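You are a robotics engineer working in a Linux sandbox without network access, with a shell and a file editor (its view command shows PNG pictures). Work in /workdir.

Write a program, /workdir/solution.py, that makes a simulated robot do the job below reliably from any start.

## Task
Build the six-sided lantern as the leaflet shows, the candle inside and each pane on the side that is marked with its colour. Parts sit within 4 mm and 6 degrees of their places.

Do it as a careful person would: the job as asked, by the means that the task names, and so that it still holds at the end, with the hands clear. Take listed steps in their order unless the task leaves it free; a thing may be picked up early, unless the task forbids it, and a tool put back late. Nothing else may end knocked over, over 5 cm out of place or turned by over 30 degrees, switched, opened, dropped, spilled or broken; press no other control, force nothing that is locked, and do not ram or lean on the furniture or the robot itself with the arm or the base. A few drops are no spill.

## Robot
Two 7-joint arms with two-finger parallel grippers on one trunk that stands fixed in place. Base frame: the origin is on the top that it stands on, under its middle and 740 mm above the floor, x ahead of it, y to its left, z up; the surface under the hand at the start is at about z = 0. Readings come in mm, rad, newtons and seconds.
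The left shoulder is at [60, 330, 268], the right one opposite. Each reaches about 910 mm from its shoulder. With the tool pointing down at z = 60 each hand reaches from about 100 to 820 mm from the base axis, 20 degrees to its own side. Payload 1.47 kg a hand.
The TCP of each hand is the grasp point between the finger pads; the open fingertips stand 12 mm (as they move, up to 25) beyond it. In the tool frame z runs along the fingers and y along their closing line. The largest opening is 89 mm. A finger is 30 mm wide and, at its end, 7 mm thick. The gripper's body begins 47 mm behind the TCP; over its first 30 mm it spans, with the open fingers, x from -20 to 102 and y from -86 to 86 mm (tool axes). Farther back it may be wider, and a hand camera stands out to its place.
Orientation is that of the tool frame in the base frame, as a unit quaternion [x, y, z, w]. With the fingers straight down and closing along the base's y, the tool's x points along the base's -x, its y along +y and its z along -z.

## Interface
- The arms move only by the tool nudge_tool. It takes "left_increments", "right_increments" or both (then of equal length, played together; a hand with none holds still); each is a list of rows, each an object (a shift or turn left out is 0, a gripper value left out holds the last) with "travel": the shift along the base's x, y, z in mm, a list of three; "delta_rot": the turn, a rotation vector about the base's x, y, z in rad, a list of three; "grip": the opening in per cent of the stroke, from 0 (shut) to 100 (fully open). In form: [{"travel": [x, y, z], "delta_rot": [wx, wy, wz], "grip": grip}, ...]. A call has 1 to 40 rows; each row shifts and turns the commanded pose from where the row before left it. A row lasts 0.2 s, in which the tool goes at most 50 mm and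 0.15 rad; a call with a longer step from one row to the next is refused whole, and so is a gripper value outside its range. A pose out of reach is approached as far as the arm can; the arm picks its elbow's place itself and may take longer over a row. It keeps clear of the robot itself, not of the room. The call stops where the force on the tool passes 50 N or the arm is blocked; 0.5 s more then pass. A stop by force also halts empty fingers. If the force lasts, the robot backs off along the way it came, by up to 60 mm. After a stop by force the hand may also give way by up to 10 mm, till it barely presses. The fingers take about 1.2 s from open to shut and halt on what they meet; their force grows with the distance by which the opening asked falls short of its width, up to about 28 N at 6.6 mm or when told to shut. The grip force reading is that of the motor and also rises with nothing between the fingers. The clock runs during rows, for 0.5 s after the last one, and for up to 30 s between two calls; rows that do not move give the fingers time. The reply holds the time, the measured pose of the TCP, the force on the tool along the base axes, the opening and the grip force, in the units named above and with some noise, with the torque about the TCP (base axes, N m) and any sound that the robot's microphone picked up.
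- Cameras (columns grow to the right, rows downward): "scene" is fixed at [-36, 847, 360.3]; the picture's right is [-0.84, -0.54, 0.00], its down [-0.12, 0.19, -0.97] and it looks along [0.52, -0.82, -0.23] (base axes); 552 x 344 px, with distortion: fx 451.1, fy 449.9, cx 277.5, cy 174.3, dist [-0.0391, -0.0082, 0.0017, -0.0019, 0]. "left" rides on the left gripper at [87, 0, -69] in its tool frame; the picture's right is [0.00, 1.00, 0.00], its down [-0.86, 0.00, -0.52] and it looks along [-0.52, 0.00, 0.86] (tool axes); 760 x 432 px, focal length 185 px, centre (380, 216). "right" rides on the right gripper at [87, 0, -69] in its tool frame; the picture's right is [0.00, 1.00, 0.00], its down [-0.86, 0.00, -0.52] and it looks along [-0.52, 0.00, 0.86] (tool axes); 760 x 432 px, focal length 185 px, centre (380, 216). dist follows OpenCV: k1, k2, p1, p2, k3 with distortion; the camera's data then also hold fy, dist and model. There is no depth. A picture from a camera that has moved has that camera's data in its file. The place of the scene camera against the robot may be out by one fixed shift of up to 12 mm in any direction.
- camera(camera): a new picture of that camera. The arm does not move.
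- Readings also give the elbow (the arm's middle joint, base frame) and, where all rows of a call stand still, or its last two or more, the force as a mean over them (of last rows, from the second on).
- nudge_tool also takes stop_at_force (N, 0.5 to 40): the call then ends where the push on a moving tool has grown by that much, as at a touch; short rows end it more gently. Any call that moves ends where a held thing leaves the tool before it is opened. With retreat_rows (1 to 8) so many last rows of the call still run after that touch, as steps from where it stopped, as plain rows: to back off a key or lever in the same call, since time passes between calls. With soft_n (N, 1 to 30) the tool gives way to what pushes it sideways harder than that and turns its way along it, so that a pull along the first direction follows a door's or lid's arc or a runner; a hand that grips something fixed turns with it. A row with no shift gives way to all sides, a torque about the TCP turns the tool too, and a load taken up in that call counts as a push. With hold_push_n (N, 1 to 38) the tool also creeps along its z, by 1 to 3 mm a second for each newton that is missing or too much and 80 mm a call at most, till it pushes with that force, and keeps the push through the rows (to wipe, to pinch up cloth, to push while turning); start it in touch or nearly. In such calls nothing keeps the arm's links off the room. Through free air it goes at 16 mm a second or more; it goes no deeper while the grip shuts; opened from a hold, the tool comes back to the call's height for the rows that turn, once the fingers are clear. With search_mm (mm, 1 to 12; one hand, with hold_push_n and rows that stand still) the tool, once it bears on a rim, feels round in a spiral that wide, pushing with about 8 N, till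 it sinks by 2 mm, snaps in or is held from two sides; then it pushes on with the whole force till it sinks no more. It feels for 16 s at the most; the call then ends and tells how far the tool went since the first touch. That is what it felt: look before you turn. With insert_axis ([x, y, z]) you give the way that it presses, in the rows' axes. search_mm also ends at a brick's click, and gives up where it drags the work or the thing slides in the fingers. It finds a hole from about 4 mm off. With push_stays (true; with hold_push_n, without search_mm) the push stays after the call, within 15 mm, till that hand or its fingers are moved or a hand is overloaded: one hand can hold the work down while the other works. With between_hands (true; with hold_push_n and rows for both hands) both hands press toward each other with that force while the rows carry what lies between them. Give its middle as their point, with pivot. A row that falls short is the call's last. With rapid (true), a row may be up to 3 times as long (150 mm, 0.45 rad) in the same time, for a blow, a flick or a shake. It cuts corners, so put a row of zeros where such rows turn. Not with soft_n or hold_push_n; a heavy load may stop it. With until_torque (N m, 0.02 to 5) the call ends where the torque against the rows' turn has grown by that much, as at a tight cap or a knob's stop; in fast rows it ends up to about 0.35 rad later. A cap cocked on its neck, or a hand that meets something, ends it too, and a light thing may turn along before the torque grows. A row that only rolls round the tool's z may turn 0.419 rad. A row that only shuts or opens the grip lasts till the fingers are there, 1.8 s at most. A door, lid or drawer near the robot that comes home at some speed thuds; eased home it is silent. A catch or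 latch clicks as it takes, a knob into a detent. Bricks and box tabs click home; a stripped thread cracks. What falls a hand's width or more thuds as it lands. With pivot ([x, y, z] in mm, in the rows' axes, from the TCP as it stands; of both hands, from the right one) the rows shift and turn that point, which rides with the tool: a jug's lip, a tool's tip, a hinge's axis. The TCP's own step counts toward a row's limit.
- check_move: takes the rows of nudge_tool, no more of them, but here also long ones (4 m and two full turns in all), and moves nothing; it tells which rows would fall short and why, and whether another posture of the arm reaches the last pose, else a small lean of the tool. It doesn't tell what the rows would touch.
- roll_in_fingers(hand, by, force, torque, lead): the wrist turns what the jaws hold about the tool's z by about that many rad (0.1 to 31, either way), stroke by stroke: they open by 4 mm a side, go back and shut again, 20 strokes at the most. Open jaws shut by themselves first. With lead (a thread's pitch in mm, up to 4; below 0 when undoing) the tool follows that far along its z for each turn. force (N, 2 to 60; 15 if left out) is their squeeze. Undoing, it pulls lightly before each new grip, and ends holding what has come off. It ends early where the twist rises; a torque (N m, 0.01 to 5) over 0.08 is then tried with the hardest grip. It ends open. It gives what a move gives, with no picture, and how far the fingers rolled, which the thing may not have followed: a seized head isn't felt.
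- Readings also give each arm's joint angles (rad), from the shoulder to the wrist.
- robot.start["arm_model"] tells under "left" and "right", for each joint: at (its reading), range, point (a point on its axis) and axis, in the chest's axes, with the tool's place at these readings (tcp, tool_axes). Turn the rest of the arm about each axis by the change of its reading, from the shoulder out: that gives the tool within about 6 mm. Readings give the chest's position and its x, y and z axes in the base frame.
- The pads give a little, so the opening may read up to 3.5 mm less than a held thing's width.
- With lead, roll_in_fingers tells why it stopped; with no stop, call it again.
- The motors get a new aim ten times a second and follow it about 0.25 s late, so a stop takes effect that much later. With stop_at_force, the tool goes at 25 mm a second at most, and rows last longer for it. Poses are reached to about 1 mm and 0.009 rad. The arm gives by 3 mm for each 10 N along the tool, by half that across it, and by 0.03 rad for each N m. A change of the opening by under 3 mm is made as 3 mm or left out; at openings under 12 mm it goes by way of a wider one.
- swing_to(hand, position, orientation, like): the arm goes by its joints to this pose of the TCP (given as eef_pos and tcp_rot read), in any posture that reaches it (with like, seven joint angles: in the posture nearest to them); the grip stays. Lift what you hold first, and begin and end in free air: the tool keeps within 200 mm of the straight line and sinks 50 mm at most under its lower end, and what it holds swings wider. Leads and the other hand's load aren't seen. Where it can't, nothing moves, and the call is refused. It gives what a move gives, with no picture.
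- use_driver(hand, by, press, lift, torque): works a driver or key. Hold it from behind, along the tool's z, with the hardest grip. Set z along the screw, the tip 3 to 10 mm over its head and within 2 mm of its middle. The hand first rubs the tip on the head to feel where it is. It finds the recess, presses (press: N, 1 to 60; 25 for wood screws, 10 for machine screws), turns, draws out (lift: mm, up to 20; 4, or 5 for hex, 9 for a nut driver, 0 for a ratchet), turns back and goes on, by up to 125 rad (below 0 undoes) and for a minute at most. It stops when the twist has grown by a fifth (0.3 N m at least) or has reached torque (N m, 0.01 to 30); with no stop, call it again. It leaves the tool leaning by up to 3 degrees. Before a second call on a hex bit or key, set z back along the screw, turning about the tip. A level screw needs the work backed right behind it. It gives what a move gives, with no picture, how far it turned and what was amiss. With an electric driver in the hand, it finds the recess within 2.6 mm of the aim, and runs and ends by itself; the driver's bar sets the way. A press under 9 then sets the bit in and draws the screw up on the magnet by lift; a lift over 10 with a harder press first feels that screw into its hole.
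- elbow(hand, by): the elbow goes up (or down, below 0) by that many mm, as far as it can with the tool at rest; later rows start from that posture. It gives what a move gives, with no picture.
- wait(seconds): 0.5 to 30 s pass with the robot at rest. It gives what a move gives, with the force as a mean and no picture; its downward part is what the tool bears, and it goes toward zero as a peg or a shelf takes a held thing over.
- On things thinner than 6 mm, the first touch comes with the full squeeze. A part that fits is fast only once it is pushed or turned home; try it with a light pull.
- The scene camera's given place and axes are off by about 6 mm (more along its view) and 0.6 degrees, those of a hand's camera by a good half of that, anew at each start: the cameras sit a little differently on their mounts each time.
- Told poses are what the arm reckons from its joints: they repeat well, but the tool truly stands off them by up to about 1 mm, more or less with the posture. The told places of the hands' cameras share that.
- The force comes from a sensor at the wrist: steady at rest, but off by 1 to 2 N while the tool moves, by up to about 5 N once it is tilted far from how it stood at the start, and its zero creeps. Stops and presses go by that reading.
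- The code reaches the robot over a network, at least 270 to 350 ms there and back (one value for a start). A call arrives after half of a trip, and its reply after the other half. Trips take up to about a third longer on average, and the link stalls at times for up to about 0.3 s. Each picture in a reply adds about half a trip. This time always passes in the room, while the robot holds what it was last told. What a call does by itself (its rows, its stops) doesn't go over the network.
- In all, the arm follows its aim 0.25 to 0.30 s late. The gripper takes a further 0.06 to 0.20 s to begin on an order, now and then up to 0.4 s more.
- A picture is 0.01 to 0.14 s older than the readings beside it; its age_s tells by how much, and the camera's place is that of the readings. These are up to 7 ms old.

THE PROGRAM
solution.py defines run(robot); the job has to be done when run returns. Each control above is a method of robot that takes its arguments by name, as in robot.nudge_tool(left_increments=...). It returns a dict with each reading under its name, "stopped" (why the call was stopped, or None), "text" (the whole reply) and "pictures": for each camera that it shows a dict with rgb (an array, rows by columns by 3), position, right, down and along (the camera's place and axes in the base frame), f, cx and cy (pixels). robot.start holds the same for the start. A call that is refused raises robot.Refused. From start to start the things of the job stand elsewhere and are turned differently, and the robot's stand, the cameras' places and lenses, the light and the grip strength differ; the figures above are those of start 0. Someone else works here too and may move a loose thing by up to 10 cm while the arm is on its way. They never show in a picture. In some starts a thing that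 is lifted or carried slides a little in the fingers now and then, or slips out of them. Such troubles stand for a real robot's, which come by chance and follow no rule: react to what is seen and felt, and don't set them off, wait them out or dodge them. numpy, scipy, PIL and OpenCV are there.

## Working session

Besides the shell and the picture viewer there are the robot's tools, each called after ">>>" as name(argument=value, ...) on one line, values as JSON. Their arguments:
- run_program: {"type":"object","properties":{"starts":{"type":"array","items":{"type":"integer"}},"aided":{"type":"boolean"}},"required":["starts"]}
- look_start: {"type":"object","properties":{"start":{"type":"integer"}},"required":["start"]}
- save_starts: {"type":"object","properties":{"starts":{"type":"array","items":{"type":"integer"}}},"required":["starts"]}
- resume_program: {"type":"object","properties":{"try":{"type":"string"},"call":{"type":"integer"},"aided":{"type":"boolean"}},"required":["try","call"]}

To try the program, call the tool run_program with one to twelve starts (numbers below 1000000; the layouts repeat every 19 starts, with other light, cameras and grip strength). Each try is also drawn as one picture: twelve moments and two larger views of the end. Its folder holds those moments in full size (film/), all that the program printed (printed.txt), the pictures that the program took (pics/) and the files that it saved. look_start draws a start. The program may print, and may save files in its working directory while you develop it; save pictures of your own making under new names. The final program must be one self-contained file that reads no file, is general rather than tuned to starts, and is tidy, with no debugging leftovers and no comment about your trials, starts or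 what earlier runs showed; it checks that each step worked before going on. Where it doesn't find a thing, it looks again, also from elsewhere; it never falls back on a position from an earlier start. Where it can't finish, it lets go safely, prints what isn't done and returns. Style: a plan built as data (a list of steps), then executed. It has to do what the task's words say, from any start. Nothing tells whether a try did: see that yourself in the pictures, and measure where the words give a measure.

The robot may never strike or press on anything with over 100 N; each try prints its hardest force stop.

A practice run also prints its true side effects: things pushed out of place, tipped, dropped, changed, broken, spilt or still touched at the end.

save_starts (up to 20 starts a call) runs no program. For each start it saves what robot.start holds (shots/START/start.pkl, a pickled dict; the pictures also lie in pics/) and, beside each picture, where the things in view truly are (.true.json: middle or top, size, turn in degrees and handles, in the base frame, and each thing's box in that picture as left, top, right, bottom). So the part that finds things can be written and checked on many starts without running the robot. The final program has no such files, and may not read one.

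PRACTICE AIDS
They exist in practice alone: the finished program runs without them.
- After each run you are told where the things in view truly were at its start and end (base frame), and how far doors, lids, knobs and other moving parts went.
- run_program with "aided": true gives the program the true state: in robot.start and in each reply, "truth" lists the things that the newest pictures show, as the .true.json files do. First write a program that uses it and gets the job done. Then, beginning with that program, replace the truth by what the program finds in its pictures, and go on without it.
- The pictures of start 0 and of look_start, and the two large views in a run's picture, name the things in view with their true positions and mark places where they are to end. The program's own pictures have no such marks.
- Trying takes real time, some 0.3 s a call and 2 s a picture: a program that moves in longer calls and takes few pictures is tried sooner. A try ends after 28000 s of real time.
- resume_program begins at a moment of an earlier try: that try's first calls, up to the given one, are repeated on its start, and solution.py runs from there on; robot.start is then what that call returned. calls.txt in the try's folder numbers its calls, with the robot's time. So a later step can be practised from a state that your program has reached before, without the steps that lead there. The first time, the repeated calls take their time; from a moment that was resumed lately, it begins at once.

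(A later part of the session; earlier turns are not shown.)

```bash
cd /workdir; ls; wc -l src/*; cat src/a_head.py src/b_shapes.py
```

```text
calib0.py
dev.py
exp.py
held.pkl
layouts.png
layouts.py
lib.py
m_left.png
m_right.png
m_scene.png
meas.py
mkexp.py
mkheld.py
o1.txt
o2.txt
pics
proto.py
proto_full.py
rect.py
runs
shots
solution.py
src
start0
t1.py
t10.py
t11.py
t12.py
t13.py
t14.py
t2.py
t3.py
t4.py
t5.py
t6.py
t7.py
t8.py
t9.py
v.png
v2.png
   74 src/a_head.py
  167 src/b_shapes.py
  134 src/c_vision.py
  128 src/d_search.py
  232 src/e_hands.py
  204 src/f_world.py
  939 total
"""Builds the six-sided lantern: candle, six posts, six panes, roof.

Every part is found with the hand cameras by fitting its known shape to the pictures. Lengths are in mm, angles
in degrees, and a place is a 4 x 4 matrix in the base frame.
"""
from collections import namedtuple
from functools import cached_property
from itertools import permutations, product

import cv2
import numpy as np
from scipy.ndimage import gaussian_filter1d
from scipy.spatial import ConvexHull
from scipy.spatial.transform import Rotation


# ---------------------------------------------------------------- places

def place(x=0.0, y=0.0, z=0.0, yaw=0.0):
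    return twist([x, y, z, 0, 0, yaw])


def twist(step):
    """The place given by a shift and a rotation vector."""
    return frame(Rotation.from_rotvec(np.array(step[3:], float), degrees=True).as_matrix(), step[:3])


def frame(axes, origin):
    out = np.eye(4)
    out[:3, :3], out[:3, 3] = axes, origin
    return out


def untwist(at):
    return np.r_[at[:3, 3], Rotation.from_matrix(at[:3, :3]).as_rotvec(degrees=True)]


def inverse(at):
    return frame(at[:3, :3].T, -at[:3, :3].T @ at[:3, 3])


def apply(at, points):
    return np.asarray(points, float) @ at[:3, :3].T + at[:3, 3]


def yaw_of(at):
    return np.degrees(np.arctan2(at[1, 0], at[0, 0]))


def lean_of(at):
    return np.degrees(np.arccos(min(1.0, abs(at[2, 2]))))


def wrap(angle, period=360):
    return (angle + period / 2) % period - period / 2


def gap(a, b):
    """Level distance between two places."""
    return np.linalg.norm(a[:2, 3] - b[:2, 3])


def ring(radius, z, corners=24):
    turn = np.arange(corners) * 2 * np.pi / corners
    return np.column_stack([radius * np.cos(turn), radius * np.sin(turn), np.full(corners, float(z))])


def oblong(x0, x1, half_y, z):
    return np.array([[x0, -half_y, z], [x1, -half_y, z], [x1, half_y, z], [x0, half_y, z]], float)


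def block(x, y, z):
    return np.array([[a, b, c] for a in x for b in y for c in z], float)


# ---------------------------------------------------------------- the kit

class Shape:
    """A rigid thing in its own frame: sharp edges, round rods, convex solids and patches of known colour."""

    def __init__(self):
        self.edges = np.zeros((0, 2, 3))
        self.rods, self.solids, self.patches = [], [], []

    def line(self, a, b, spacing=4.0):
        a, b = np.array(a, float), np.array(b, float)
        length = np.linalg.norm(b - a)
        count = max(1, round(length / spacing))
        points = a + (b - a) * ((np.arange(count) + 1) / (count + 1))[:, None]
        self.edges = np.vstack([self.edges, np.stack([points, np.tile((b - a) / length, (count, 1))], 1)])
        return self

    def loop(self, corners, spacing=4.0):
        for a, b in zip(corners, np.roll(corners, -1, 0)):
            self.line(a, b, spacing)
        return self

    def rod(self, radius, low, high):
        self.rods.append((np.eye(4), radius, low, high))
        return self

    def solid(self, *corners):
        corners = np.vstack(corners)
        self.solids.append((corners, np.unique(ConvexHull(corners).equations.round(5), axis=0)))
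        return self

    def patch(self, colour, points, weight=1.0):
        self.patches.append((colour, np.array(points, float), weight))
        return self

    def add(self, other, at):
        moved = np.stack([apply(at, other.edges[:, 0]), other.edges[:, 1] @ at[:3, :3].T], 1)
        self.edges = np.vstack([self.edges, moved])
        self.rods += [(at @ rod[0], *rod[1:]) for rod in other.rods]
        self.solids += [(apply(at, corners), faces @ inverse(at)) for corners, faces in other.solids]
        self.patches += [(colour, apply(at, points), weight) for colour, points, weight in other.patches]
        return self

    def outline(self, eye):
        """Points and directions of all the edges, with the rods' outlines as seen from the eye."""
        found = [self.edges]
        for at, radius, low, high in self.rods:
            x, y, _ = apply(inverse(at), eye)
            if np.hypot(x, y) > 1.5 * radius:
                for side in (-1, 1):
                    turn = np.arctan2(y, x) + side * np.arccos(radius / np.hypot(x, y))
                    spot = radius * np.cos(turn), radius * np.sin(turn)
                    found.append(Shape().line(*apply(at, [(*spot, low), (*spot, high)])).edges)
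        found = np.vstack(found)
        return found[:, 0], found[:, 1]


DECK = 22.0                 # top of the plinth and of the post holder
POST_CIRCLE = 60.2
POST_LENGTH, TENON = 124.0, 14.0
PANE_WIDTH, PANE_HEIGHT = 51.0, 108.0
SLOT_FLOOR = 8.0            # where posts and panes stand in their holders
CANDLE_HEIGHT, RECESS_FLOOR = 48.5, 8.0
ROOF_SKIRT = 10.0
POST_TOP = DECK + POST_LENGTH - TENON

MARK = block([61.8], [-12, -4, 4, 12], [DECK])
PANE_FACE = block([-18, -6, 6, 18], [0], [55, 70, 85, 100])
SOCKETS = [place(yaw=60 * k) @ place(POST_CIRCLE, 0, DECK - TENON) for k in range(6)]
SIDES = [place(yaw=60 * k + 30) @ place(POST_CIRCLE * np.cos(np.pi / 6), 0, DECK, 90) for k in range(6)]
POST_SLOTS = [place(x, y, SLOT_FLOOR) for y in (30, -30) for x in (55, 0, -55)]
PANE_SLOTS = [place(x, y, SLOT_FLOOR) for x in (-42, 42) for y in (-55, 0, 55)]


def plinth_shape():
    shape = Shape().loop(ring(80.35, DECK, 6)).loop(ring(19.75, DECK, 36))
    shape.solid(ring(80.35, DECK, 6), ring(82, 0, 6))
    for k in range(6):
        corner, side = place(yaw=60 * k), place(yaw=60 * k + 30)
        shape.loop(apply(corner, oblong(53.4, 67.0, 5.3, DECK)), 3)
        shape.loop(apply(side, oblong(56.7, 66.85, 17.15, DECK)), 3)
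        shape.patch("mark", apply(side, MARK))
        shape.patch("warm", apply(corner, [(30, 0, DECK), (45, 0, DECK), (40, 23, DECK), (72, 0, DECK)]))
        shape.patch("table", apply(side, block([82], [-30, -10, 10, 30], [0])))
    return shape


def post_shape():
    shape = Shape().rod(8.9, TENON, POST_LENGTH - 2).loop(oblong(-5.3, 5.3, 4.0, 0), 1.5)
    for radius, z in ((8.9, TENON), (9, POST_LENGTH - 2), (7, POST_LENGTH)):
        rim = ring(radius, z)
        for k in sorted(set(range(24)) - {7, 8, 15, 16}):
            shape.line(rim[k], rim[(k + 1) % 24])
    for groove in (place(yaw=120), place(yaw=-120)):
        shape.line(*apply(groove, block([4.15], [-2.25, 2.25], [POST_LENGTH])), 1.5)
        for y in (-2.25, 2.25):
            shape.line(*apply(groove, block([8.7], [y], [TENON, POST_LENGTH - 2])))
            shape.line(*apply(groove, block([4.15, 6.6], [y], [POST_LENGTH])), 1.2)
    shape.solid(ring(9, TENON, 12), ring(9, POST_LENGTH - 2, 12), ring(7, POST_LENGTH, 12))
    shape.solid(block([-5.3, 5.3], [-4, 4], [0, TENON]))
    return shape.patch("brass", block([0], [0], [45, 70, 95, 120]), 0.5)


def pane_shape():
    half = PANE_WIDTH / 2
    shape = Shape().solid(block([-half, half], [-2, 2], [0, PANE_HEIGHT]))
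    for y in (-2, 2):
        shape.loop([(-half, y, 0), (half, y, 0), (half, y, PANE_HEIGHT), (-half, y, PANE_HEIGHT)])
    return shape


def loose_pane_shape():
    """A pane with play in its slot: it hides what is behind it, but its edges tell nothing."""
    half = PANE_WIDTH / 2
    shape = Shape().solid(block([-half, half], [-2, 2], [0, 16]), block([-half, half], [-5, 5], [PANE_HEIGHT]))
    return shape.patch("glass", block([-18, 18], [0], [55, 95]))


def holder_shape(half_x, half_y, top, slots, slot_x, slot_y):
    shape = Shape().loop(oblong(-half_x, half_x, half_y, top), 3).loop(oblong(-half_x, half_x, half_y, 0), 5)
    for slot in slots:
        shape.loop(apply(slot, oblong(-slot_x, slot_x, slot_y, top - SLOT_FLOOR)), 3)
    shape.solid(block([-half_x, half_x], [-half_y, half_y], [0, top]))
    for colour, grow, z in (("wood", -7, top), ("table", 9, 0)):
        rim = Shape().loop(oblong(-half_x - grow, half_x + grow, half_y + grow, z), 20)
        shape.patch(colour, rim.edges[:, 0])
    return shape


def candle_shape():
    shape = Shape().rod(19, 2, CANDLE_HEIGHT).loop(ring(19, CANDLE_HEIGHT, 36)).loop(ring(18.7, 0.5, 36))
    shape.solid(ring(18.7, 0), ring(19, CANDLE_HEIGHT)).solid(ring(4, CANDLE_HEIGHT, 6), ring(4, 68, 6))
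    return shape.patch("cream", ring(13, CANDLE_HEIGHT, 12)).patch("table", ring(30, CANDLE_HEIGHT, 12))


def roof_shape():
    shape = Shape().loop(ring(76, 14, 6), 3).rod(8, 70, 88)
    shape.solid(ring(76, 0, 6), ring(76, 14, 6), ring(42, 32, 6))
    shape.solid(ring(34, 32, 12), ring(34, 45, 12), ring(24, 60, 12), ring(8, 68, 12))
    shape.solid(ring(8, 68, 12), ring(10, 92, 12), ring(3, 102, 12))
    for k in range(6):
        shape.patch("brass", apply(place(yaw=60 * k), [(66, 0, 18), (50, 29, 18), (45, 0, 30), (15, 0, 64)]))
        shape.patch("table", apply(place(yaw=60 * k + 30), block([76], [-28, 0, 28], [0])))
    return shape


POST, PANE, CANDLE, ROOF = post_shape(), pane_shape(), candle_shape(), roof_shape()
POST_HOLDER = holder_shape(80, 50, DECK, POST_SLOTS, 6.8, 5.3)
PANE_HOLDER = holder_shape(80, 75, 24, PANE_SLOTS, 27, 3.2)


def obstacle_points(shape):
    return np.vstack([np.zeros((0, 3)), shape.edges[::2, 0]] + [corners for corners, _ in shape.solids])


def gripper_shape(opening):
    """The hand in its tool frame."""
    shape = Shape().solid(block([-38, 38], [-52, 52], [-150, -47]))
    inner, tip = opening / 2 + 1.5, 25 - 13 * (opening / 89) ** 2
    for side in (-1, 1):
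        shape.solid(block([-16, 16], [side * inner, side * (inner + 8)], [tip]),
                    block([-17, 17], [side * inner, side * (inner + 17)], [tip - 42]))
        shape.solid(block([-18, 18], [side * (inner + 3), side * (inner + 20)], [tip - 40]),
                    block([-18, 18], [side * 10, side * (inner / 2 + 62)], [-60]))
    return shape
```

```bash
cd /workdir; cat src/c_vision.py src/d_search.py
```

```text
# ---------------------------------------------------------------- seeing

CAMERA_IN_TOOL = frame(Rotation.from_euler("y", -31.1, degrees=True).as_matrix() @ place(yaw=90)[:3, :3], [87, 0, -69])
Fit = namedtuple("Fit", "at share count spread")


class View:
    """A picture of a hand camera. The mount is that camera's offset from its told place."""

    def __init__(self, picture, mount, opening):
        self.rgb = np.asarray(picture["rgb"], np.float32)
        self.focal = picture["f"]
        self.centre = np.array([picture["cx"], picture["cy"]]) - 0.5
        axes = Rotation.from_matrix(np.column_stack([picture[k] for k in ("right", "down", "along")])).as_matrix()
        self.told = frame(axes, picture["position"])
        self.tool = self.told @ inverse(CAMERA_IN_TOOL)
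        self.mount = mount
        self.gripper = Shape().add(gripper_shape(opening), self.tool)

    @property
    def camera(self):
        return self.told @ self.mount

    @cached_property
    def tones(self):
        return Tones(self)

    def pixels(self, points):
        seen = apply(inverse(self.camera), points)
        return self.focal * seen[..., :2] / np.maximum(seen[..., 2:], 1.0) + self.centre

    def sample(self, pixels, image=None):
        pixels = pixels.astype(np.float32)
        return cv2.remap(self.rgb if image is None else image, pixels[..., 0], pixels[..., 1], cv2.INTER_LINEAR)

    def inside(self, pixels, border=4):
        return ((pixels > border) & (pixels < np.array(self.rgb.shape[1::-1]) - 1 - border)).all(-1)

    def hidden(self, points, shape, margin):
        """Which points lie behind the shape's solids, grown by the margin."""
        eye = self.camera[:3, 3]
        out = np.zeros(len(points), bool)
        for _, faces in shape.solids:
            start = points @ faces[:, :3].T + faces[:, 3] - margin
            end = faces[:, :3] @ eye + faces[:, 3] - margin
            crossing = start / np.where(start == end, 1e-9, start - end)
            enter = np.where((start > 0) & (end <= 0), crossing, 0).max(1)
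            leave = np.where((start <= 0) & (end > 0), crossing, 1).min(1)
            out |= (enter < leave) & ~((start > 0) & (end > 0)).any(1)
        return out

    def shows(self, points, own, others):
        free = self.inside(self.pixels(points)) & ~self.hidden(points, self.gripper, 1.0)
        return free & ~self.hidden(points, own, -0.4) & ~self.hidden(points, others, 1.5)


class Probe:
    """The contrast across each visible edge point of a shape in one view, and how those points move with it."""
    STEP = 0.25

    def __init__(self, view, shape, at, others, reach):
        points, directions = shape.outline(apply(inverse(at), view.camera[:3, 3]))
        shown = view.shows(apply(at, points), Shape().add(shape, at), others)
        points, directions = points[shown], directions[shown]
        to_camera = inverse(view.camera) @ at
        seen, along = apply(to_camera, points), directions @ to_camera[:3, :3].T
        plane = np.cross(seen, along)
        plane /= np.linalg.norm(plane[:, :2], axis=1, keepdims=True) + 1e-9
        slope = plane * view.focal / seen[:, 2:]
        own = slope @ to_camera[:3, :3]
        self.by_place = np.hstack([own, np.radians(np.cross(points, own))])
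        self.by_mount = -np.hstack([slope, np.radians(np.cross(seen, slope))])
        self.offsets = np.arange(-reach - 1.5, reach + 1.6, self.STEP)
        self.contrast = np.zeros((len(points), len(self.offsets)))
        if len(points):
            rays = view.pixels(apply(at, points))[:, None] + self.offsets[:, None] * plane[:, None, :2]
            change = gaussian_filter1d(view.sample(rays), 0.5 / self.STEP, axis=1, order=1) / self.STEP
            self.contrast = np.linalg.norm(change, axis=2)

    def support(self, steps):
        """How well the edges would lie on contrast after each of these small steps of the shape."""
        peaks = self.contrast - gaussian_filter1d(self.contrast, 2.0 / self.STEP, axis=1, mode="nearest")
        peaks = np.maximum(peaks, 0)
        peaks = gaussian_filter1d(peaks / (peaks + 4), 0.6 / self.STEP, axis=1)
        index = np.rint((steps @ self.by_place.T - self.offsets[0]) / self.STEP).astype(int)
        return peaks[np.arange(len(peaks)), np.clip(index, 0, len(self.offsets) - 1)].sum(1)

    def nearest(self, reach):
        """The offset in pixels of the picture's edge from each point, and whether there is such an edge."""
        before, here, after = self.contrast[:, :-2], self.contrast[:, 1:-1], self.contrast[:, 2:]
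        offsets = self.offsets[1:-1]
        merit = np.sqrt(here) * np.exp(-0.5 * (offsets / reach) ** 2) * ((here > before) & (here >= after) & (here > 5))
        pick = np.arange(len(merit)), merit.argmax(1)
        bend = np.minimum(before[pick] - 2 * here[pick] + after[pick], -1e-6)
        offset = offsets[pick[1]] + self.STEP * np.clip((before[pick] - after[pick]) / (2 * bend), -1, 1)
        return offset, merit[pick] > 0


ON_TABLE = np.array([20, 20, 0, 0, 0, 20.0])


def snap(views, shape, starts, others, span, toll=0.0, start_toll=0.0):
    """The place with the best edge support on grids round the starts, that far along and about each own axis."""
    shares = np.stack(np.meshgrid(*(np.linspace(-1, 1, 13) if s else [0.0] for s in span)), -1).reshape(-1, 6)
    support = np.array([sum(Probe(view, shape, at, others, 16).support(shares * span) for view in views)
                        - start_toll * k for k, at in enumerate(starts)]) - toll * np.sqrt(abs(shares)).sum(1)
    start, step = np.unravel_index(support.argmax(), support.shape)
    return starts[start] @ twist(shares[step] * span)


def fit(views, shape, at, others, freedom=ON_TABLE, mount_freedom=np.zeros(6), reaches=(2.5, 1.5, 1.0, 1.0)):
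    """Moves the shape, and the camera's mount if that is given freedom, till its edges lie on those in the views."""
    freedom = np.r_[freedom, mount_freedom]
    free = freedom > 0
    prior, total = np.diag(1 / freedom[free] ** 2), np.zeros(free.sum())
    for reach in reaches:
        probes = [Probe(view, shape, at, others, 2 * reach) for view in views]
        offset, found = np.hstack([probe.nearest(reach) for probe in probes])
        slopes = np.vstack([np.hstack([probe.by_place, probe.by_mount]) for probe in probes])[:, free]
        step = np.zeros(12)
        for _ in range(6):
            miss = offset - slopes @ step[free]
            weight = found / (1 + (miss / (0.4 * reach)) ** 2)
            information = (slopes.T * weight) @ slopes + prior
            step[free] = np.linalg.solve(information, (slopes.T * weight) @ offset - prior @ total)
        total += step[free]
        at = at @ twist(step[:6])
        for view in views:
            view.mount = view.mount @ twist(step[6:])
    spread = np.zeros(12)
    spread[free] = np.sqrt(np.diag(np.linalg.inv(information)))
    return Fit(at, (found * (abs(miss) < 0.8)).sum() / max(1, len(miss)), len(miss), spread[:6])



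# Ranges of log(red / green), log(green / blue) and log(green), each taken against the table's.
TONES = {
    "table": [(-0.08, 0.07), (-0.1, 0.12), (-9, 0.16)],
    "cream": [(-0.15, 0.08), (-0.08, 0.25), (0.16, 9)],
    "wood": [(0.08, 0.38), (0.02, 0.33), (-9, -0.2)],
    "warm": [(0.09, 0.36), (0.3, 0.72), (-9, 9)],
    "brass": [(0.08, 0.6), (0.55, 9), (-9, 9)],
    "green": [(-9, -0.06), (0.1, 9), (-9, 9)],
    "blue": [(-9, 0.1), (-9, -0.14), (-9, 9)],
    "orange": [(0.34, 9), (0.05, 9), (-9, 9)],
    "peach": [(0.12, 0.5), (0.2, 0.8), (-0.03, 9)],
}
COLOURS = ("blue", "green", "orange")
MARK_TONES = ("blue", "green", "peach")
BLENDS = {"glass": COLOURS, "mark": MARK_TONES}
WORK_AREA = np.array([(40.0, -520.0), (640.0, 660.0)])


class Tones:
    """The colours in a view, freed of the camera's cast."""

    def __init__(self, view):
        self.view, self.maps = view, {}
        table = block(range(100, 520, 20), range(-300, 460, 20), [0])
        table = table[view.shows(table, Shape(), Shape())]
        white = np.median(view.sample(view.pixels(table)[None])[0], 0) if len(table) else view.rgb.mean((0, 1))
        red, green, blue = np.moveaxis(np.log((cv2.GaussianBlur(view.rgb, (0, 0), 0.6) + 4) / (white + 4)), 2, 0)
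        self.ratios = np.dstack([red - green, green - blue, green])
        rows, columns = np.mgrid[2:view.rgb.shape[0]:4, 2:view.rgb.shape[1]:4]
        rays = np.dstack([(np.dstack([columns, rows]) - view.centre) / view.focal, np.ones(rows.shape)])
        covered = view.hidden(apply(view.camera, 400 * rays.reshape(-1, 3)), view.gripper, 2.0)
        self.clear = cv2.resize(np.float32(~covered).reshape(rows.shape), view.rgb.shape[1::-1])

    def likeness(self, colour):
        """From 0 to 1 for each pixel."""
        if colour in BLENDS:
            return np.max([self.likeness(one) for one in BLENDS[colour]], 0)
        low, high = np.float32(TONES[colour]).T
        return np.clip(np.minimum(self.ratios - low, high - self.ratios).min(2) / 0.08 + 0.5, 0, 1)

    def votes(self, colour, points):
        """1 where a point shows that colour, -1 where it shows another, 0 where it is out of sight."""
        if colour not in self.maps:
            self.maps[colour] = (2 * self.likeness(colour) - 1) * self.clear
        return self.view.sample(self.view.pixels(points), self.maps[colour])


def likely_places(views, shape, area, yaws, count=6, cell=4.0, rim=32):
    """The places in the area where the views best show the shape's colours."""
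    x, y = np.meshgrid(*(np.arange(low - rim * cell, high + rim * cell, cell) for low, high in area.T), indexing="ij")
    spots = [(colour, point, weight) for colour, points, weight in shape.patches for point in points]
    maps = {(colour, z): sum(view.tones.votes(colour, np.dstack([x, y, np.full(x.shape, z)])) for view in views)
            for colour, z in {(colour, point[2]) for colour, point, _ in spots}}
    rows, columns = np.array(x.shape) - 2 * rim
    score = np.zeros((len(yaws), rows, columns), np.float32)
    for layer, yaw in zip(score, yaws):
        cells = rim + np.rint(apply(place(yaw=yaw), [point for _, point, _ in spots]) / cell).astype(int)
        for (colour, point, weight), (i, j, _) in zip(spots, cells):
            layer += weight * maps[colour, point[2]][i:i + rows, j:j + columns]
    found = []
    for _ in range(count):
        k, i, j = np.unravel_index(score.argmax(), score.shape)
        found.append(place(x[i + rim, j + rim], y[i + rim, j + rim], 0, yaws[k]))
        score[abs(yaws - yaws[k]) <= 15, max(0, i - 4):i + 5, max(0, j - 4):j + 5] = -np.inf
    return found


def colour_match(views, shape, at, others):
    """The share of the shape's patches in sight that show their colour."""
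    total = seen = 0.0
    for view in views:
        for colour, points, weight in shape.patches:
            points = apply(at, points)
            points = points[view.shows(points, Shape(), others)]
            if len(points):
                total += weight * view.tones.votes(colour, points[None]).sum()
                seen += weight * len(points)
    return 0.5 + 0.5 * total / seen if seen else 0.0


def best_views(views, shape, at, others, count=4):
    """The views that show most of the shape, and show it largest."""
    def extent(view):
        points = apply(at, shape.outline(apply(inverse(at), view.camera[:3, 3]))[0][::3])
        points = points[view.shows(points, Shape().add(shape, at), others)]
        return (1 / np.linalg.norm(points - view.camera[:3, 3], axis=1)).sum()
    return sorted(views, key=extent, reverse=True)[:count]


def colour_votes(views, colours, points, others):
    """For each colour, the share of the points in sight that show it."""
    votes = [[view.tones.votes(colour, points[None])[0][view.shows(points, Shape(), others)] for view in views]
             for colour in colours]
    return np.array([(np.hstack(some) + 1).sum() / max(2, 2 * len(np.hstack(some))) for some in votes])


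def two_of_each(votes):
    """Gives six things two of each colour by their votes; None if another way to do so is nearly as good."""
    orders = sorted(set(permutations([0, 0, 1, 1, 2, 2])), key=lambda order: -votes[range(6), order].sum())
    if votes[range(6), orders[0]].sum() - votes[range(6), orders[1]].sum() < 0.3:
        return None
    return [COLOURS[k] for k in orders[0]]


def fit_in_hand(view, part, held, others):
    """The part's place in the tool frame, after any slide or twist in the fingers, or None if it is not seen there."""
    shape, up = Shape().add(part.kind.shape, held), (view.tool @ held)[:3, 2]
    if part.colour:
        slides = np.arange(-34, 6, 0.5)
        strip = apply(view.tool @ held, block(np.arange(-24.5, 25), [0], [PANE_HEIGHT]))
        strip = strip[np.argsort(np.linalg.norm(strip - view.camera[:3, 3], axis=1))]
        line = np.vstack([strip, strip + strip[-1] - strip[0]]) + slides[:, None, None] * up
        likeness = view.tones.likeness(part.colour)
        votes = np.max([view.sample(view.pixels(line + y * view.tool[:3, 1]), likeness) for y in (-1, 0, 1)], 0)
        merit = votes[:, :len(strip)].mean(1) - votes[:, len(strip):].mean(1)
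        if merit.max() < 0.3:
            return None
        at = frame(view.tool[:3, :3], view.tool[:3, 3] + slides[merit.argmax()] * up)
        found = fit([view], shape, at, others, np.array([0, 1, 0, 0.3, 0, 0]), reaches=(1.5, 1, 1))
    else:
        twists = part.kind.name == "roof" or wrap(15 * round(heading_of(inverse(held)) / 15)) in GROOVE_IN_SIGHT
        starts = [frame(view.tool[:3, :3], view.tool[:3, 3] + slide * up) for slide in range(0, -33, -4)]
        at = snap([view], shape, starts, others, [0, 1.5, 2, 0, 0, 0], start_toll=0.4)
        at = snap([view], shape, [at], others, [0, 0, 1.5, 0, 3 * (part.kind.name != "candle"), 9 * twists], toll=3)
        found = fit([view], shape, at, others, np.array([0.5, 1, 3, 0.3, 0.3, 3 * twists]), reaches=(1.5, 1, 1))
    return inverse(view.tool) @ found.at @ held if found.share > 0.45 else None
```

```bash
cd /workdir; cat src/e_hands.py src/f_world.py
```

```text
# ---------------------------------------------------------------- moving

TOOL_DOWN = np.diag([-1.0, 1.0, -1.0, 1.0])
STROKE = 89.0
TRAVEL_HEIGHT = 280.0
ELBOW_ROOM = 130.0          # what stands beside the robot is unknown, so the elbows stay this close or as they began


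class Trouble(Exception):
    """A step did not go as planned."""


def tool_at(spot, heading, z=None):
    """The tool pointing down at this spot, its camera looking along the heading."""
    return place(spot[0], spot[1], spot[2] if z is None else z, heading) @ TOOL_DOWN


def heading_of(tool):
    _, _, z, w = Rotation.from_matrix((tool @ TOOL_DOWN)[:3, :3]).as_quat()
    return np.degrees(2 * np.arctan2(z, w))


def raised(at, by):
    return place(z=by) @ at


def at_height(at, z):
    return raised(at, z - at[2, 3])


def blend(a, b, share):
    turn = Rotation.from_matrix(b[:3, :3] @ a[:3, :3].T).as_rotvec()
    return frame(Rotation.from_rotvec(turn * share).as_matrix() @ a[:3, :3], a[:3, 3] + (b[:3, 3] - a[:3, 3]) * share)


def straight(a, b, step=40.0, turn=7.0):
    change = untwist(inverse(a) @ b)
    count = int(max(1, np.ceil(np.linalg.norm(change[:3]) / step), np.ceil(np.linalg.norm(change[3:]) / turn)))
    return [blend(a, b, (k + 1) / count) for k in range(count)]


def rows_along(start, path):
    return [{"travel": (b[:3, 3] - a[:3, 3]).tolist(),
             "delta_rot": Rotation.from_matrix(b[:3, :3] @ a[:3, :3].T).as_rotvec().tolist()}
            for a, b in zip([start] + path, path)]


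class Arm:
    """The links of one arm. Like the robot, it follows a path with the least turning of its joints."""

    def __init__(self, model, chest):
        self.zero, self.limits = np.array(model["at"]), np.array(model["range"])
        self.points = np.add(model["point"], chest)
        self.axes = model["axis"] / np.linalg.norm(model["axis"], axis=1, keepdims=True)
        self.tool = frame(Rotation.from_matrix(np.transpose(model["tool_axes"])).as_matrix(), np.add(model["tcp"], chest))

    def links(self, joints):
        """The tool's place, and a point on each joint's axis with that axis."""
        moved, points, axes = np.eye(4), [], []
        for point, axis, change in zip(self.points, self.axes, joints - self.zero):
            points.append(apply(moved, point))
            axes.append(moved[:3, :3] @ axis)
            turn = cv2.Rodrigues(axis * change)[0]
            moved = moved @ frame(turn, point - turn @ point)
        return moved @ self.tool, np.array(points), np.array(axes)

    def solve(self, joints, goal):
        """The posture near this one that reaches the goal, or None."""
        for _ in range(30):
            tool, points, axes = self.links(joints)
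            miss = np.r_[(goal[:3, 3] - tool[:3, 3]) / 1000, cv2.Rodrigues(goal[:3, :3] @ tool[:3, :3].T)[0].ravel()]
            if np.linalg.norm(miss) < 0.001:
                free = (joints > self.limits[:, 0] + 0.05) & (joints < self.limits[:, 1] - 0.05)
                return joints if free.all() and joints[3] > 0.7 else None
            step = np.linalg.pinv(np.vstack([np.cross(axes, tool[:3, 3] - points).T / 1000, axes.T])) @ miss
            joints = joints + step / max(1, abs(step).max() / 0.2)
        return None

    def sticks_out(self, joints):
        """How far the elbow's housing stands out sideways past the shoulder."""
        _, points, axes = self.links(joints)
        outward, hub = np.sign(points[0, 1]), points[3] - 115 * axes[3]
        rim = outward * hub[1] + 45 * np.hypot(axes[3, 0], axes[3, 2])
        return max(rim, outward * points[2, 1] + 60) - abs(points[0, 1])

    def follows(self, joints, path, room):
        """Whether the arm gets along the path from this posture with that much room for its elbow."""
        for goal in path:
            joints = self.solve(joints, goal)
            if joints is None or self.sticks_out(joints) > room:
                return False
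        return True


class Hand:
    """One arm with its gripper and camera. Its places are those that its camera reckons with."""

    def __init__(self, robot, name, readings):
        self.robot, self.name, self.readings = robot, name, readings
        self.side = 1 if name == "left" else -1
        self.arm = Arm(robot.start["arm_model"][name], robot.start["chest position"])
        self.shoulder = self.arm.points[0, :2]
        self.mount = np.eye(4)
        self.offset = np.zeros(3)
        self.elbow_room = max(ELBOW_ROOM, self.arm.sticks_out(np.array(self.read("joint angles"))))

    def read(self, what):
        return self.readings[f"{self.name}_{what}"]

    @property
    def at(self):
        return frame(Rotation.from_quat(self.read("tcp_rot")).as_matrix(), self.offset + self.read("eef_pos"))

    def polar(self, at):
        x, y = at[:2, 3] - self.shoulder
        return np.hypot(x, y), np.degrees(np.arctan2(y, x))

    def wrist(self, at):
        """The wrist's turn from the middle of its range, where the camera looks back at the shoulder."""
        return wrap(heading_of(at) - self.polar(at)[1] - 180)

    def arc(self, a, b, step=40.0, turn=7.5):
        """A path round the shoulder on which the wrist does not pass its stop."""
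        ends = np.array([[*self.polar(at), at[2, 3], self.wrist(at)] for at in (a, b)])
        leans = [inverse(tool_at(at[:3, 3], heading_of(at))) @ at for at in (a, b)]
        radius, azimuth, z, wrist = ends[1] - ends[0]
        length = np.linalg.norm([radius, np.radians(azimuth) * ends[:, 0].max(), z])
        angle = np.hypot(azimuth + wrist, np.linalg.norm(untwist(inverse(leans[0]) @ leans[1])[3:]))
        count = int(max(1, np.ceil(length / step), np.ceil(angle / turn)))
        path = []
        for share in (np.arange(count) + 1) / count:
            radius, azimuth, z, wrist = ends[0] + (ends[1] - ends[0]) * share
            spot = np.r_[self.shoulder + radius * place(yaw=azimuth)[:2, 0], z]
            path.append(tool_at(spot, azimuth + wrist + 180) @ blend(*leans, share))
        return path

    def route(self, a, b, **pace):
        """The path between two places: up if need be, across at a safe height, and down."""
        over_a, over_b = (at_height(at, max(at[2, 3], TRAVEL_HEIGHT)) for at in (a, b))
        return straight(a, over_a, **pace) + self.arc(over_a, over_b, **pace) + straight(over_b, b, **pace)

    def posture(self, path, extra_room=0):
        """Joint angles at the path's beginning from which the arm can follow it with its elbow tucked in, or None."""
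        azimuth, wrist = np.radians([self.polar(path[0])[1], self.wrist(path[0])])
        for swivel in (0, 0.4, -0.4, 0.8, -0.8, 1.2, -1.2, 1.6, -1.6):
            seed = np.array([-self.side * azimuth + swivel, 0, -swivel, 1.9, 0, 1.25, self.side * wrist])
            joints = self.arm.solve(seed, path[0])
            if joints is not None and self.arm.follows(joints, path, self.elbow_room + extra_room):
                return joints
        return None

    def swing(self, goal, joints):
        """Brings the empty hand up, and over to a high place in that posture."""
        self.rise()
        try:
            reply = self.robot.swing_to(hand=self.name, position=goal[:3, 3].tolist(), like=joints.tolist(),
                                        orientation=Rotation.from_matrix(goal[:3, :3]).as_quat().tolist())
        except self.robot.Refused as refusal:
            raise Trouble(f"the {self.name} arm cannot swing there ({refusal})")
        self.readings.update(reply)
        if reply["stopped"]:
            raise Trouble(f"the {self.name} arm did not get there ({reply['stopped']})")

    def send(self, rows, opening=None, **options):
        """Plays the rows, and returns why they were stopped, if they were."""
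        if opening is not None:
            rows = [dict(row, grip=float(np.clip(100 * opening / STROKE, 0, 100))) for row in rows]
        for first in range(0, len(rows), 40):
            reply = self.robot.nudge_tool(**{f"{self.name}_increments": rows[first:first + 40]}, **options)
            self.readings.update(reply)
            if reply["stopped"]:
                return reply["stopped"]
        return None

    def follow(self, path, opening=None):
        stopped = self.send(rows_along(self.at, path) + [{"travel": [0, 0, 0]}] * 2, opening)
        miss = untwist(inverse(path[-1]) @ self.at)
        if stopped or np.linalg.norm(miss[:3]) > 8 or np.linalg.norm(miss[3:]) > 4:
            raise Trouble(f"the {self.name} arm did not get there ({stopped or 'out of reach'})")

    def manages(self, path):
        return self.arm.follows(np.array(self.read("joint angles")), path, self.elbow_room + 300)

    def travel(self, goal):
        path = self.route(self.at, goal)
        if not self.manages(path):
            raise Trouble(f"the {self.name} arm cannot get there with this grip")
        self.follow(path)

    def rise(self, step=40.0):
        if self.at[2, 3] < TRAVEL_HEIGHT - 10:
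            self.glide(at_height(self.at, TRAVEL_HEIGHT), step=step)

    def glide(self, goal, opening=None, step=25.0):
        self.follow(straight(self.at, goal, step), opening)

    def settle(self, goal, within=0.3):
        """Comes to the goal as closely as the joints allow."""
        for attempt in range(5):
            miss = untwist(inverse(self.at) @ goal)
            if np.linalg.norm(miss[:2]) < within + 0.04 * attempt and abs(miss[2]) < 1 and abs(miss[3:]).max() < 0.35:
                return
            self.glide(goal, step=12)

    def shift(self, by, step, opening=None, **options):
        """A straight move from the commanded place, which leaves a sideways press as it is."""
        count = int(max(1, np.ceil(np.linalg.norm(by) / step)))
        return self.send([{"travel": (np.array(by, float) / count).tolist()}] * count, opening, **options)

    def feel_down(self, by, step, force, **options):
        """Goes down by that much or till it touches, and tells whether it touched."""
        return by > 0.2 and self.shift([0, 0, -by], step, stop_at_force=force, **options) is not None

    def lower(self, goal, guarded):
        """Comes down to the goal, feeling its way over the last stretch; tells whether it got there untouched."""
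        self.glide(raised(goal, np.clip(self.at[2, 3] - goal[2, 3], 0, guarded)))
        return not self.feel_down(self.at[2, 3] - goal[2, 3], 5, 5)

    def grip(self, opening):
        self.send([{}], opening)
        return self.read("opening")

    def can_follow(self, path):
        reply = self.robot.check_move(**{f"{self.name}_increments": rows_along(self.at, path)})
        return not reply.get("would fall short")

    def look(self):
        view = View(self.robot.camera(camera=self.name)["pictures"][self.name], self.mount, self.read("opening"))
        self.offset = view.tool[:3, 3] - self.read("eef_pos")
        return view



# ---------------------------------------------------------------- what stands on the table

# grip: the TCP's height above the part's foot; width: what the jaws close on; opening: the jaws' gap on the way in;
# period: the turn after which the part is the same again; turns: the headings that the hand may have against it,
# each with its cost; tries: the shifts (along and across the hand) and turns with which it is offered to its seat.
Kind = namedtuple("Kind", "name shape standing grip width opening period turns tries")
ANY_TURN = dict.fromkeys(range(0, 360, 15), 0)
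GROOVE_IN_SIGHT = {60: 0, 90: 0, 30: 10, -60: 0, -90: 0, -30: 10}
POST_TURNS = {**GROOVE_IN_SIGHT, **dict.fromkeys((0, 120, 150, 180, -150, -120), 60)}


def both_ways(*offsets):
    return [(0, 0, 0)] + [tuple(sign * value for value in offset) for offset in offsets for sign in (1, -1)]


SHIFTS = both_ways((1.2, 0, 0), (0, 1.2, 0), (2.5, 0, 0), (0, 2.5, 0), (4, 0, 0))
TWISTS = both_ways((0, 0, 4), (2.5, 0, 0), (0, 0, 8), (2.5, 0, 4), (2.5, 0, -4), (0, 0, 12), (0, 2, 0), (5, 0, 0))
KINDS = {kind.name: kind for kind in (
    Kind("candle", CANDLE, CANDLE, 42, 38, 62, 45, ANY_TURN, SHIFTS),
    Kind("post", POST, POST, POST_LENGTH - 17, 18, 36, 360, POST_TURNS, TWISTS),
    Kind("pane", PANE, loose_pane_shape(), PANE_HEIGHT - 18, 4, 22, 180, {0: 0, 180: 0}, SHIFTS),
    Kind("roof", ROOF, ROOF, 95, 20.4, 45, 60, ANY_TURN, SHIFTS))}

# A place for a part on a thing, and how far the part sinks into it.
Seat = namedtuple("Seat", "thing local depth")


class Part:
    """A part of the kit. It lies at its local place on a thing, or is on its way."""

    def __init__(self, kind, home):
        self.kind, self.home = KINDS[kind], home
        self.colour, self.thing, self.local = None, None, None
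        self.fitted, self.failures = False, 0
        self.move_to(home.thing, home.local)

    def move_to(self, thing, local=None):
        if self.thing:
            self.thing.parts.remove(self)
        self.thing, self.local = thing, local
        if thing:
            thing.parts.append(self)

    @property
    def at(self):
        return self.thing.at @ self.local


class Thing:
    """What stands on the table as one: a plinth or holder with the parts in it, or a part by itself."""

    def __init__(self, name, body, period):
        self.name, self.body, self.period = name, body, period
        self.at, self.parts = None, []
        self.freedom = np.array([1, 1, 0, 0, 0, period > 0], float)
        self.least_share = 0.6 if period else 0.45

    def shape(self, without=None):
        shape = Shape().add(self.body, np.eye(4))
        for part in self.parts:
            if part is not without:
                shape.add(part.kind.standing, part.local)
        return shape


class Table:
    def __init__(self):
        self.plinth = Thing("plinth", plinth_shape(), 60)
        self.things, self.parts, self.marks = [self.plinth], [], None
        for thing, kind, slots, depth in ((Thing("roof", Shape(), 60), "roof", [np.eye(4)], 0),
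                                          (Thing("post holder", POST_HOLDER, 180), "post", POST_SLOTS, TENON),
                                          (Thing("pane holder", PANE_HOLDER, 180), "pane", PANE_SLOTS, 16),
                                          (Thing("candle", Shape(), 0), "candle", [np.eye(4)], 0)):
            self.things.append(thing)
            self.parts += [Part(kind, Seat(thing, slot, depth)) for slot in slots]

    def shape(self, without=None):
        """All that has been found, in the base frame, but for one thing or part."""
        shape = Shape()
        for thing in self.things:
            if thing.at is not None and thing is not without:
                shape.add(thing.shape(without), thing.at)
        return shape

    def spare(self, kind, colour=None):
        """The parts of that kind and colour which lie at hand and are not yet in the lantern."""
        return [part for part in self.parts if part.thing and not part.fitted
                and part.kind.name == kind and colour in (None, part.colour)]

    def free_seats(self, step):
        """The step's seats that are still empty; of the sides, the one with its mark next to the last part."""
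        fitted = [part for part in self.plinth.parts if part.fitted]
        places = [at for k, at in enumerate(step.seats) if not step.colour or self.marks[k] == step.colour]
        places = [at for at in places if all(part.kind.name != step.kind or gap(part.local, at) > 5 for part in fitted)]
        if step.colour:
            places = [min(places, key=lambda at: gap(at, fitted[-1].local))]
        return [Seat(self.plinth, at, step.depth) for at in places]

    def search(self, views, thing, near=False, together=4):
        """The best fit of a thing to the views, anywhere or near its last place; None if none is good."""
        shape, others = thing.shape(), self.shape(without=thing)
        area, yaws = WORK_AREA, np.arange(0, max(thing.period, 5), 5)
        if near:
            area = thing.at[:2, 3] + np.array([[-140], [140]])
            yaws = yaw_of(thing.at) + (np.arange(-45, 46, 5) if thing.period else yaws)
        found = []
        for at in likely_places(views, shape, area, yaws):
            best = best_views(views, shape, at, others, together)
            one = fit(best, shape, snap(best, shape, [at], others, 8 * thing.freedom), others, 20 * thing.freedom)
            if one.share > thing.least_share + 0.05 and one.count >= 30:
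                found.append((one.share + colour_match(best, shape, one.at, others), one))
        return max(found, key=lambda pair: pair[0])[1] if found else None

    def track(self, view, thing, load):
        """Brings a thing's place up to date from one view, and tells whether it was seen."""
        shape, others = thing.shape(), self.shape(without=thing).add(load, view.tool)
        found = fit([view], shape, snap([view], shape, [thing.at], others, 7 * thing.freedom, toll=2), others,
                    4 * thing.freedom)
        if found.share > thing.least_share and found.count >= 15:
            thing.at = found.at
        return thing.at is found.at

    def read_colours(self, views):
        """Reads the colours of the plinth's marks and of the panes, and tells whether they are all clear."""
        panes = self.spare("pane")
        marks = [apply(self.plinth.at @ place(yaw=60 * k + 30), MARK) for k in range(6)]
        self.marks = two_of_each(np.array([colour_votes(views, MARK_TONES, points, self.shape(without=self.plinth))
                                           for points in marks]))
        colours = two_of_each(np.array([colour_votes(views, COLOURS, apply(pane.at, PANE_FACE), self.shape(without=pane))
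                                        for pane in panes]))
        if not (self.marks and colours):
            return False
        for k, (pane, colour) in enumerate(zip(panes, colours)):
            pane.colour = colour
            self.plinth.body.patch(MARK_TONES[COLOURS.index(self.marks[k])], apply(place(yaw=60 * k + 30), MARK))
        return True


# ---------------------------------------------------------------- choosing a grip

Way = namedtuple("Way", "hand part grip seat joints path")
CAMERA_HOUSING = block([62, 106], [-24, 24], [-150, -56])
TILTS = {0: 0, -10: 25, -20: 60, -30: 110, 10: 40, 20: 80}
WRIST_RANGE = 140.0
OTHER_SHOULDER_ROOM = 235.0


def crowding(hand_shape, tool, obstacles):
    """By how much the hand at that place comes nearer to the obstacles than is comfortable."""
    points = apply(inverse(tool), obstacles)
    points = points[(points[:, 2] < 45) & (np.linalg.norm(points, axis=1) < 220)]
    clearance = min((points @ faces[:, :3].T + faces[:, 3]).max(1).min(initial=99) for _, faces in hand_shape.solids)
    return max(0.0, 8 - clearance) + 3 * max(0.0, -1 - clearance)


def surroundings(table, part, hands):
    """Points on all that the hand has to keep off: the kit, the robot's columns and the leaflet behind the kit."""
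    points = [obstacle_points(table.shape(without=part))]
    points += [apply(other.at, PANE.edges[:, 0]) for other in table.parts
               if other.thing and other.colour and other is not part]
    for x, y, radius in [(*hand.shoulder, 70) for hand in hands] + [(0, 0, 45)]:
        points += [ring(radius, z) + [x, y, 0] for z in range(10, 340, 25)]
    for at, reach in ((part.at, 100 if part.kind.name == "roof" else 55), (table.plinth.at, 105)):
        wall = block([max(at[0, 3] + reach, 480)], at[1, 3] + np.arange(-150, 151, 20), range(0, 260, 20))
        points.append(wall + np.outer(wall[:, 2], [0.5, 0, 0]))
    return np.vstack(points)


def grips_by_cost(table, part, seats, hands):
    """All the ways to hold the part from where it is to one of the seats, the most comfortable first."""
    kind, obstacles = part.kind, surroundings(table, part, hands)
    hand_shape = gripper_shape(kind.opening - 3).solid(CAMERA_HOUSING)
    turned = [seat._replace(local=seat.local @ place(yaw=yaw)) for seat in seats for yaw in range(0, 360, kind.period)]
    found = []
    for (turn, turn_cost), (tilt, tilt_cost) in product(kind.turns.items(), TILTS.items()):
        grip = tool_at([0, 0, kind.grip], turn) @ twist([0, 0, 0, 0, tilt, 0])
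        start = part.at @ grip
        start_cost = turn_cost + tilt_cost + 40 * crowding(hand_shape, start, obstacles) + lean_of(start)
        for hand, other in (hands, hands[::-1]):
            seat = min(turned, key=lambda seat: abs(hand.wrist(seat.thing.at @ seat.local @ grip)))
            ends = start, seat.thing.at @ seat.local @ grip
            wrist = max(abs(hand.wrist(at)) for at in ends)
            if wrist < WRIST_RANGE and min(other.polar(at)[0] for at in ends) > OTHER_SHOULDER_ROOM:
                reach = max(hand.polar(start)[0] - other.polar(start)[0], 0) + 0.2 * hand.polar(ends[1])[0]
                cost = start_cost + 40 * crowding(hand_shape, ends[1], obstacles) + 0.5 * wrist + reach
                found.append((cost, hand, grip, seat))
    return sorted(found, key=lambda way: way[0])


def ways(table, part, seats, hands):
    """Yields the grips that an arm can carry through, first those which keep its elbow tucked in."""
    grips = grips_by_cost(table, part, seats, hands)
    for extra_room, dearer_by in ((0, 120), (60, 120), (300, 120), (0, 500), (300, 500)):
        for cost, hand, grip, seat in grips:
            if cost > grips[0][0] + dearer_by:
                break
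            start, end = part.at @ grip, seat.thing.at @ seat.local @ grip
            over = at_height(start, TRAVEL_HEIGHT)
            path = [over] + straight(over, start, 60) + [over] + hand.route(over, end, step=70, turn=25)
            joints = hand.posture(path, extra_room)
            if joints is not None:
                yield Way(hand, part, grip, seat, joints, path)
```

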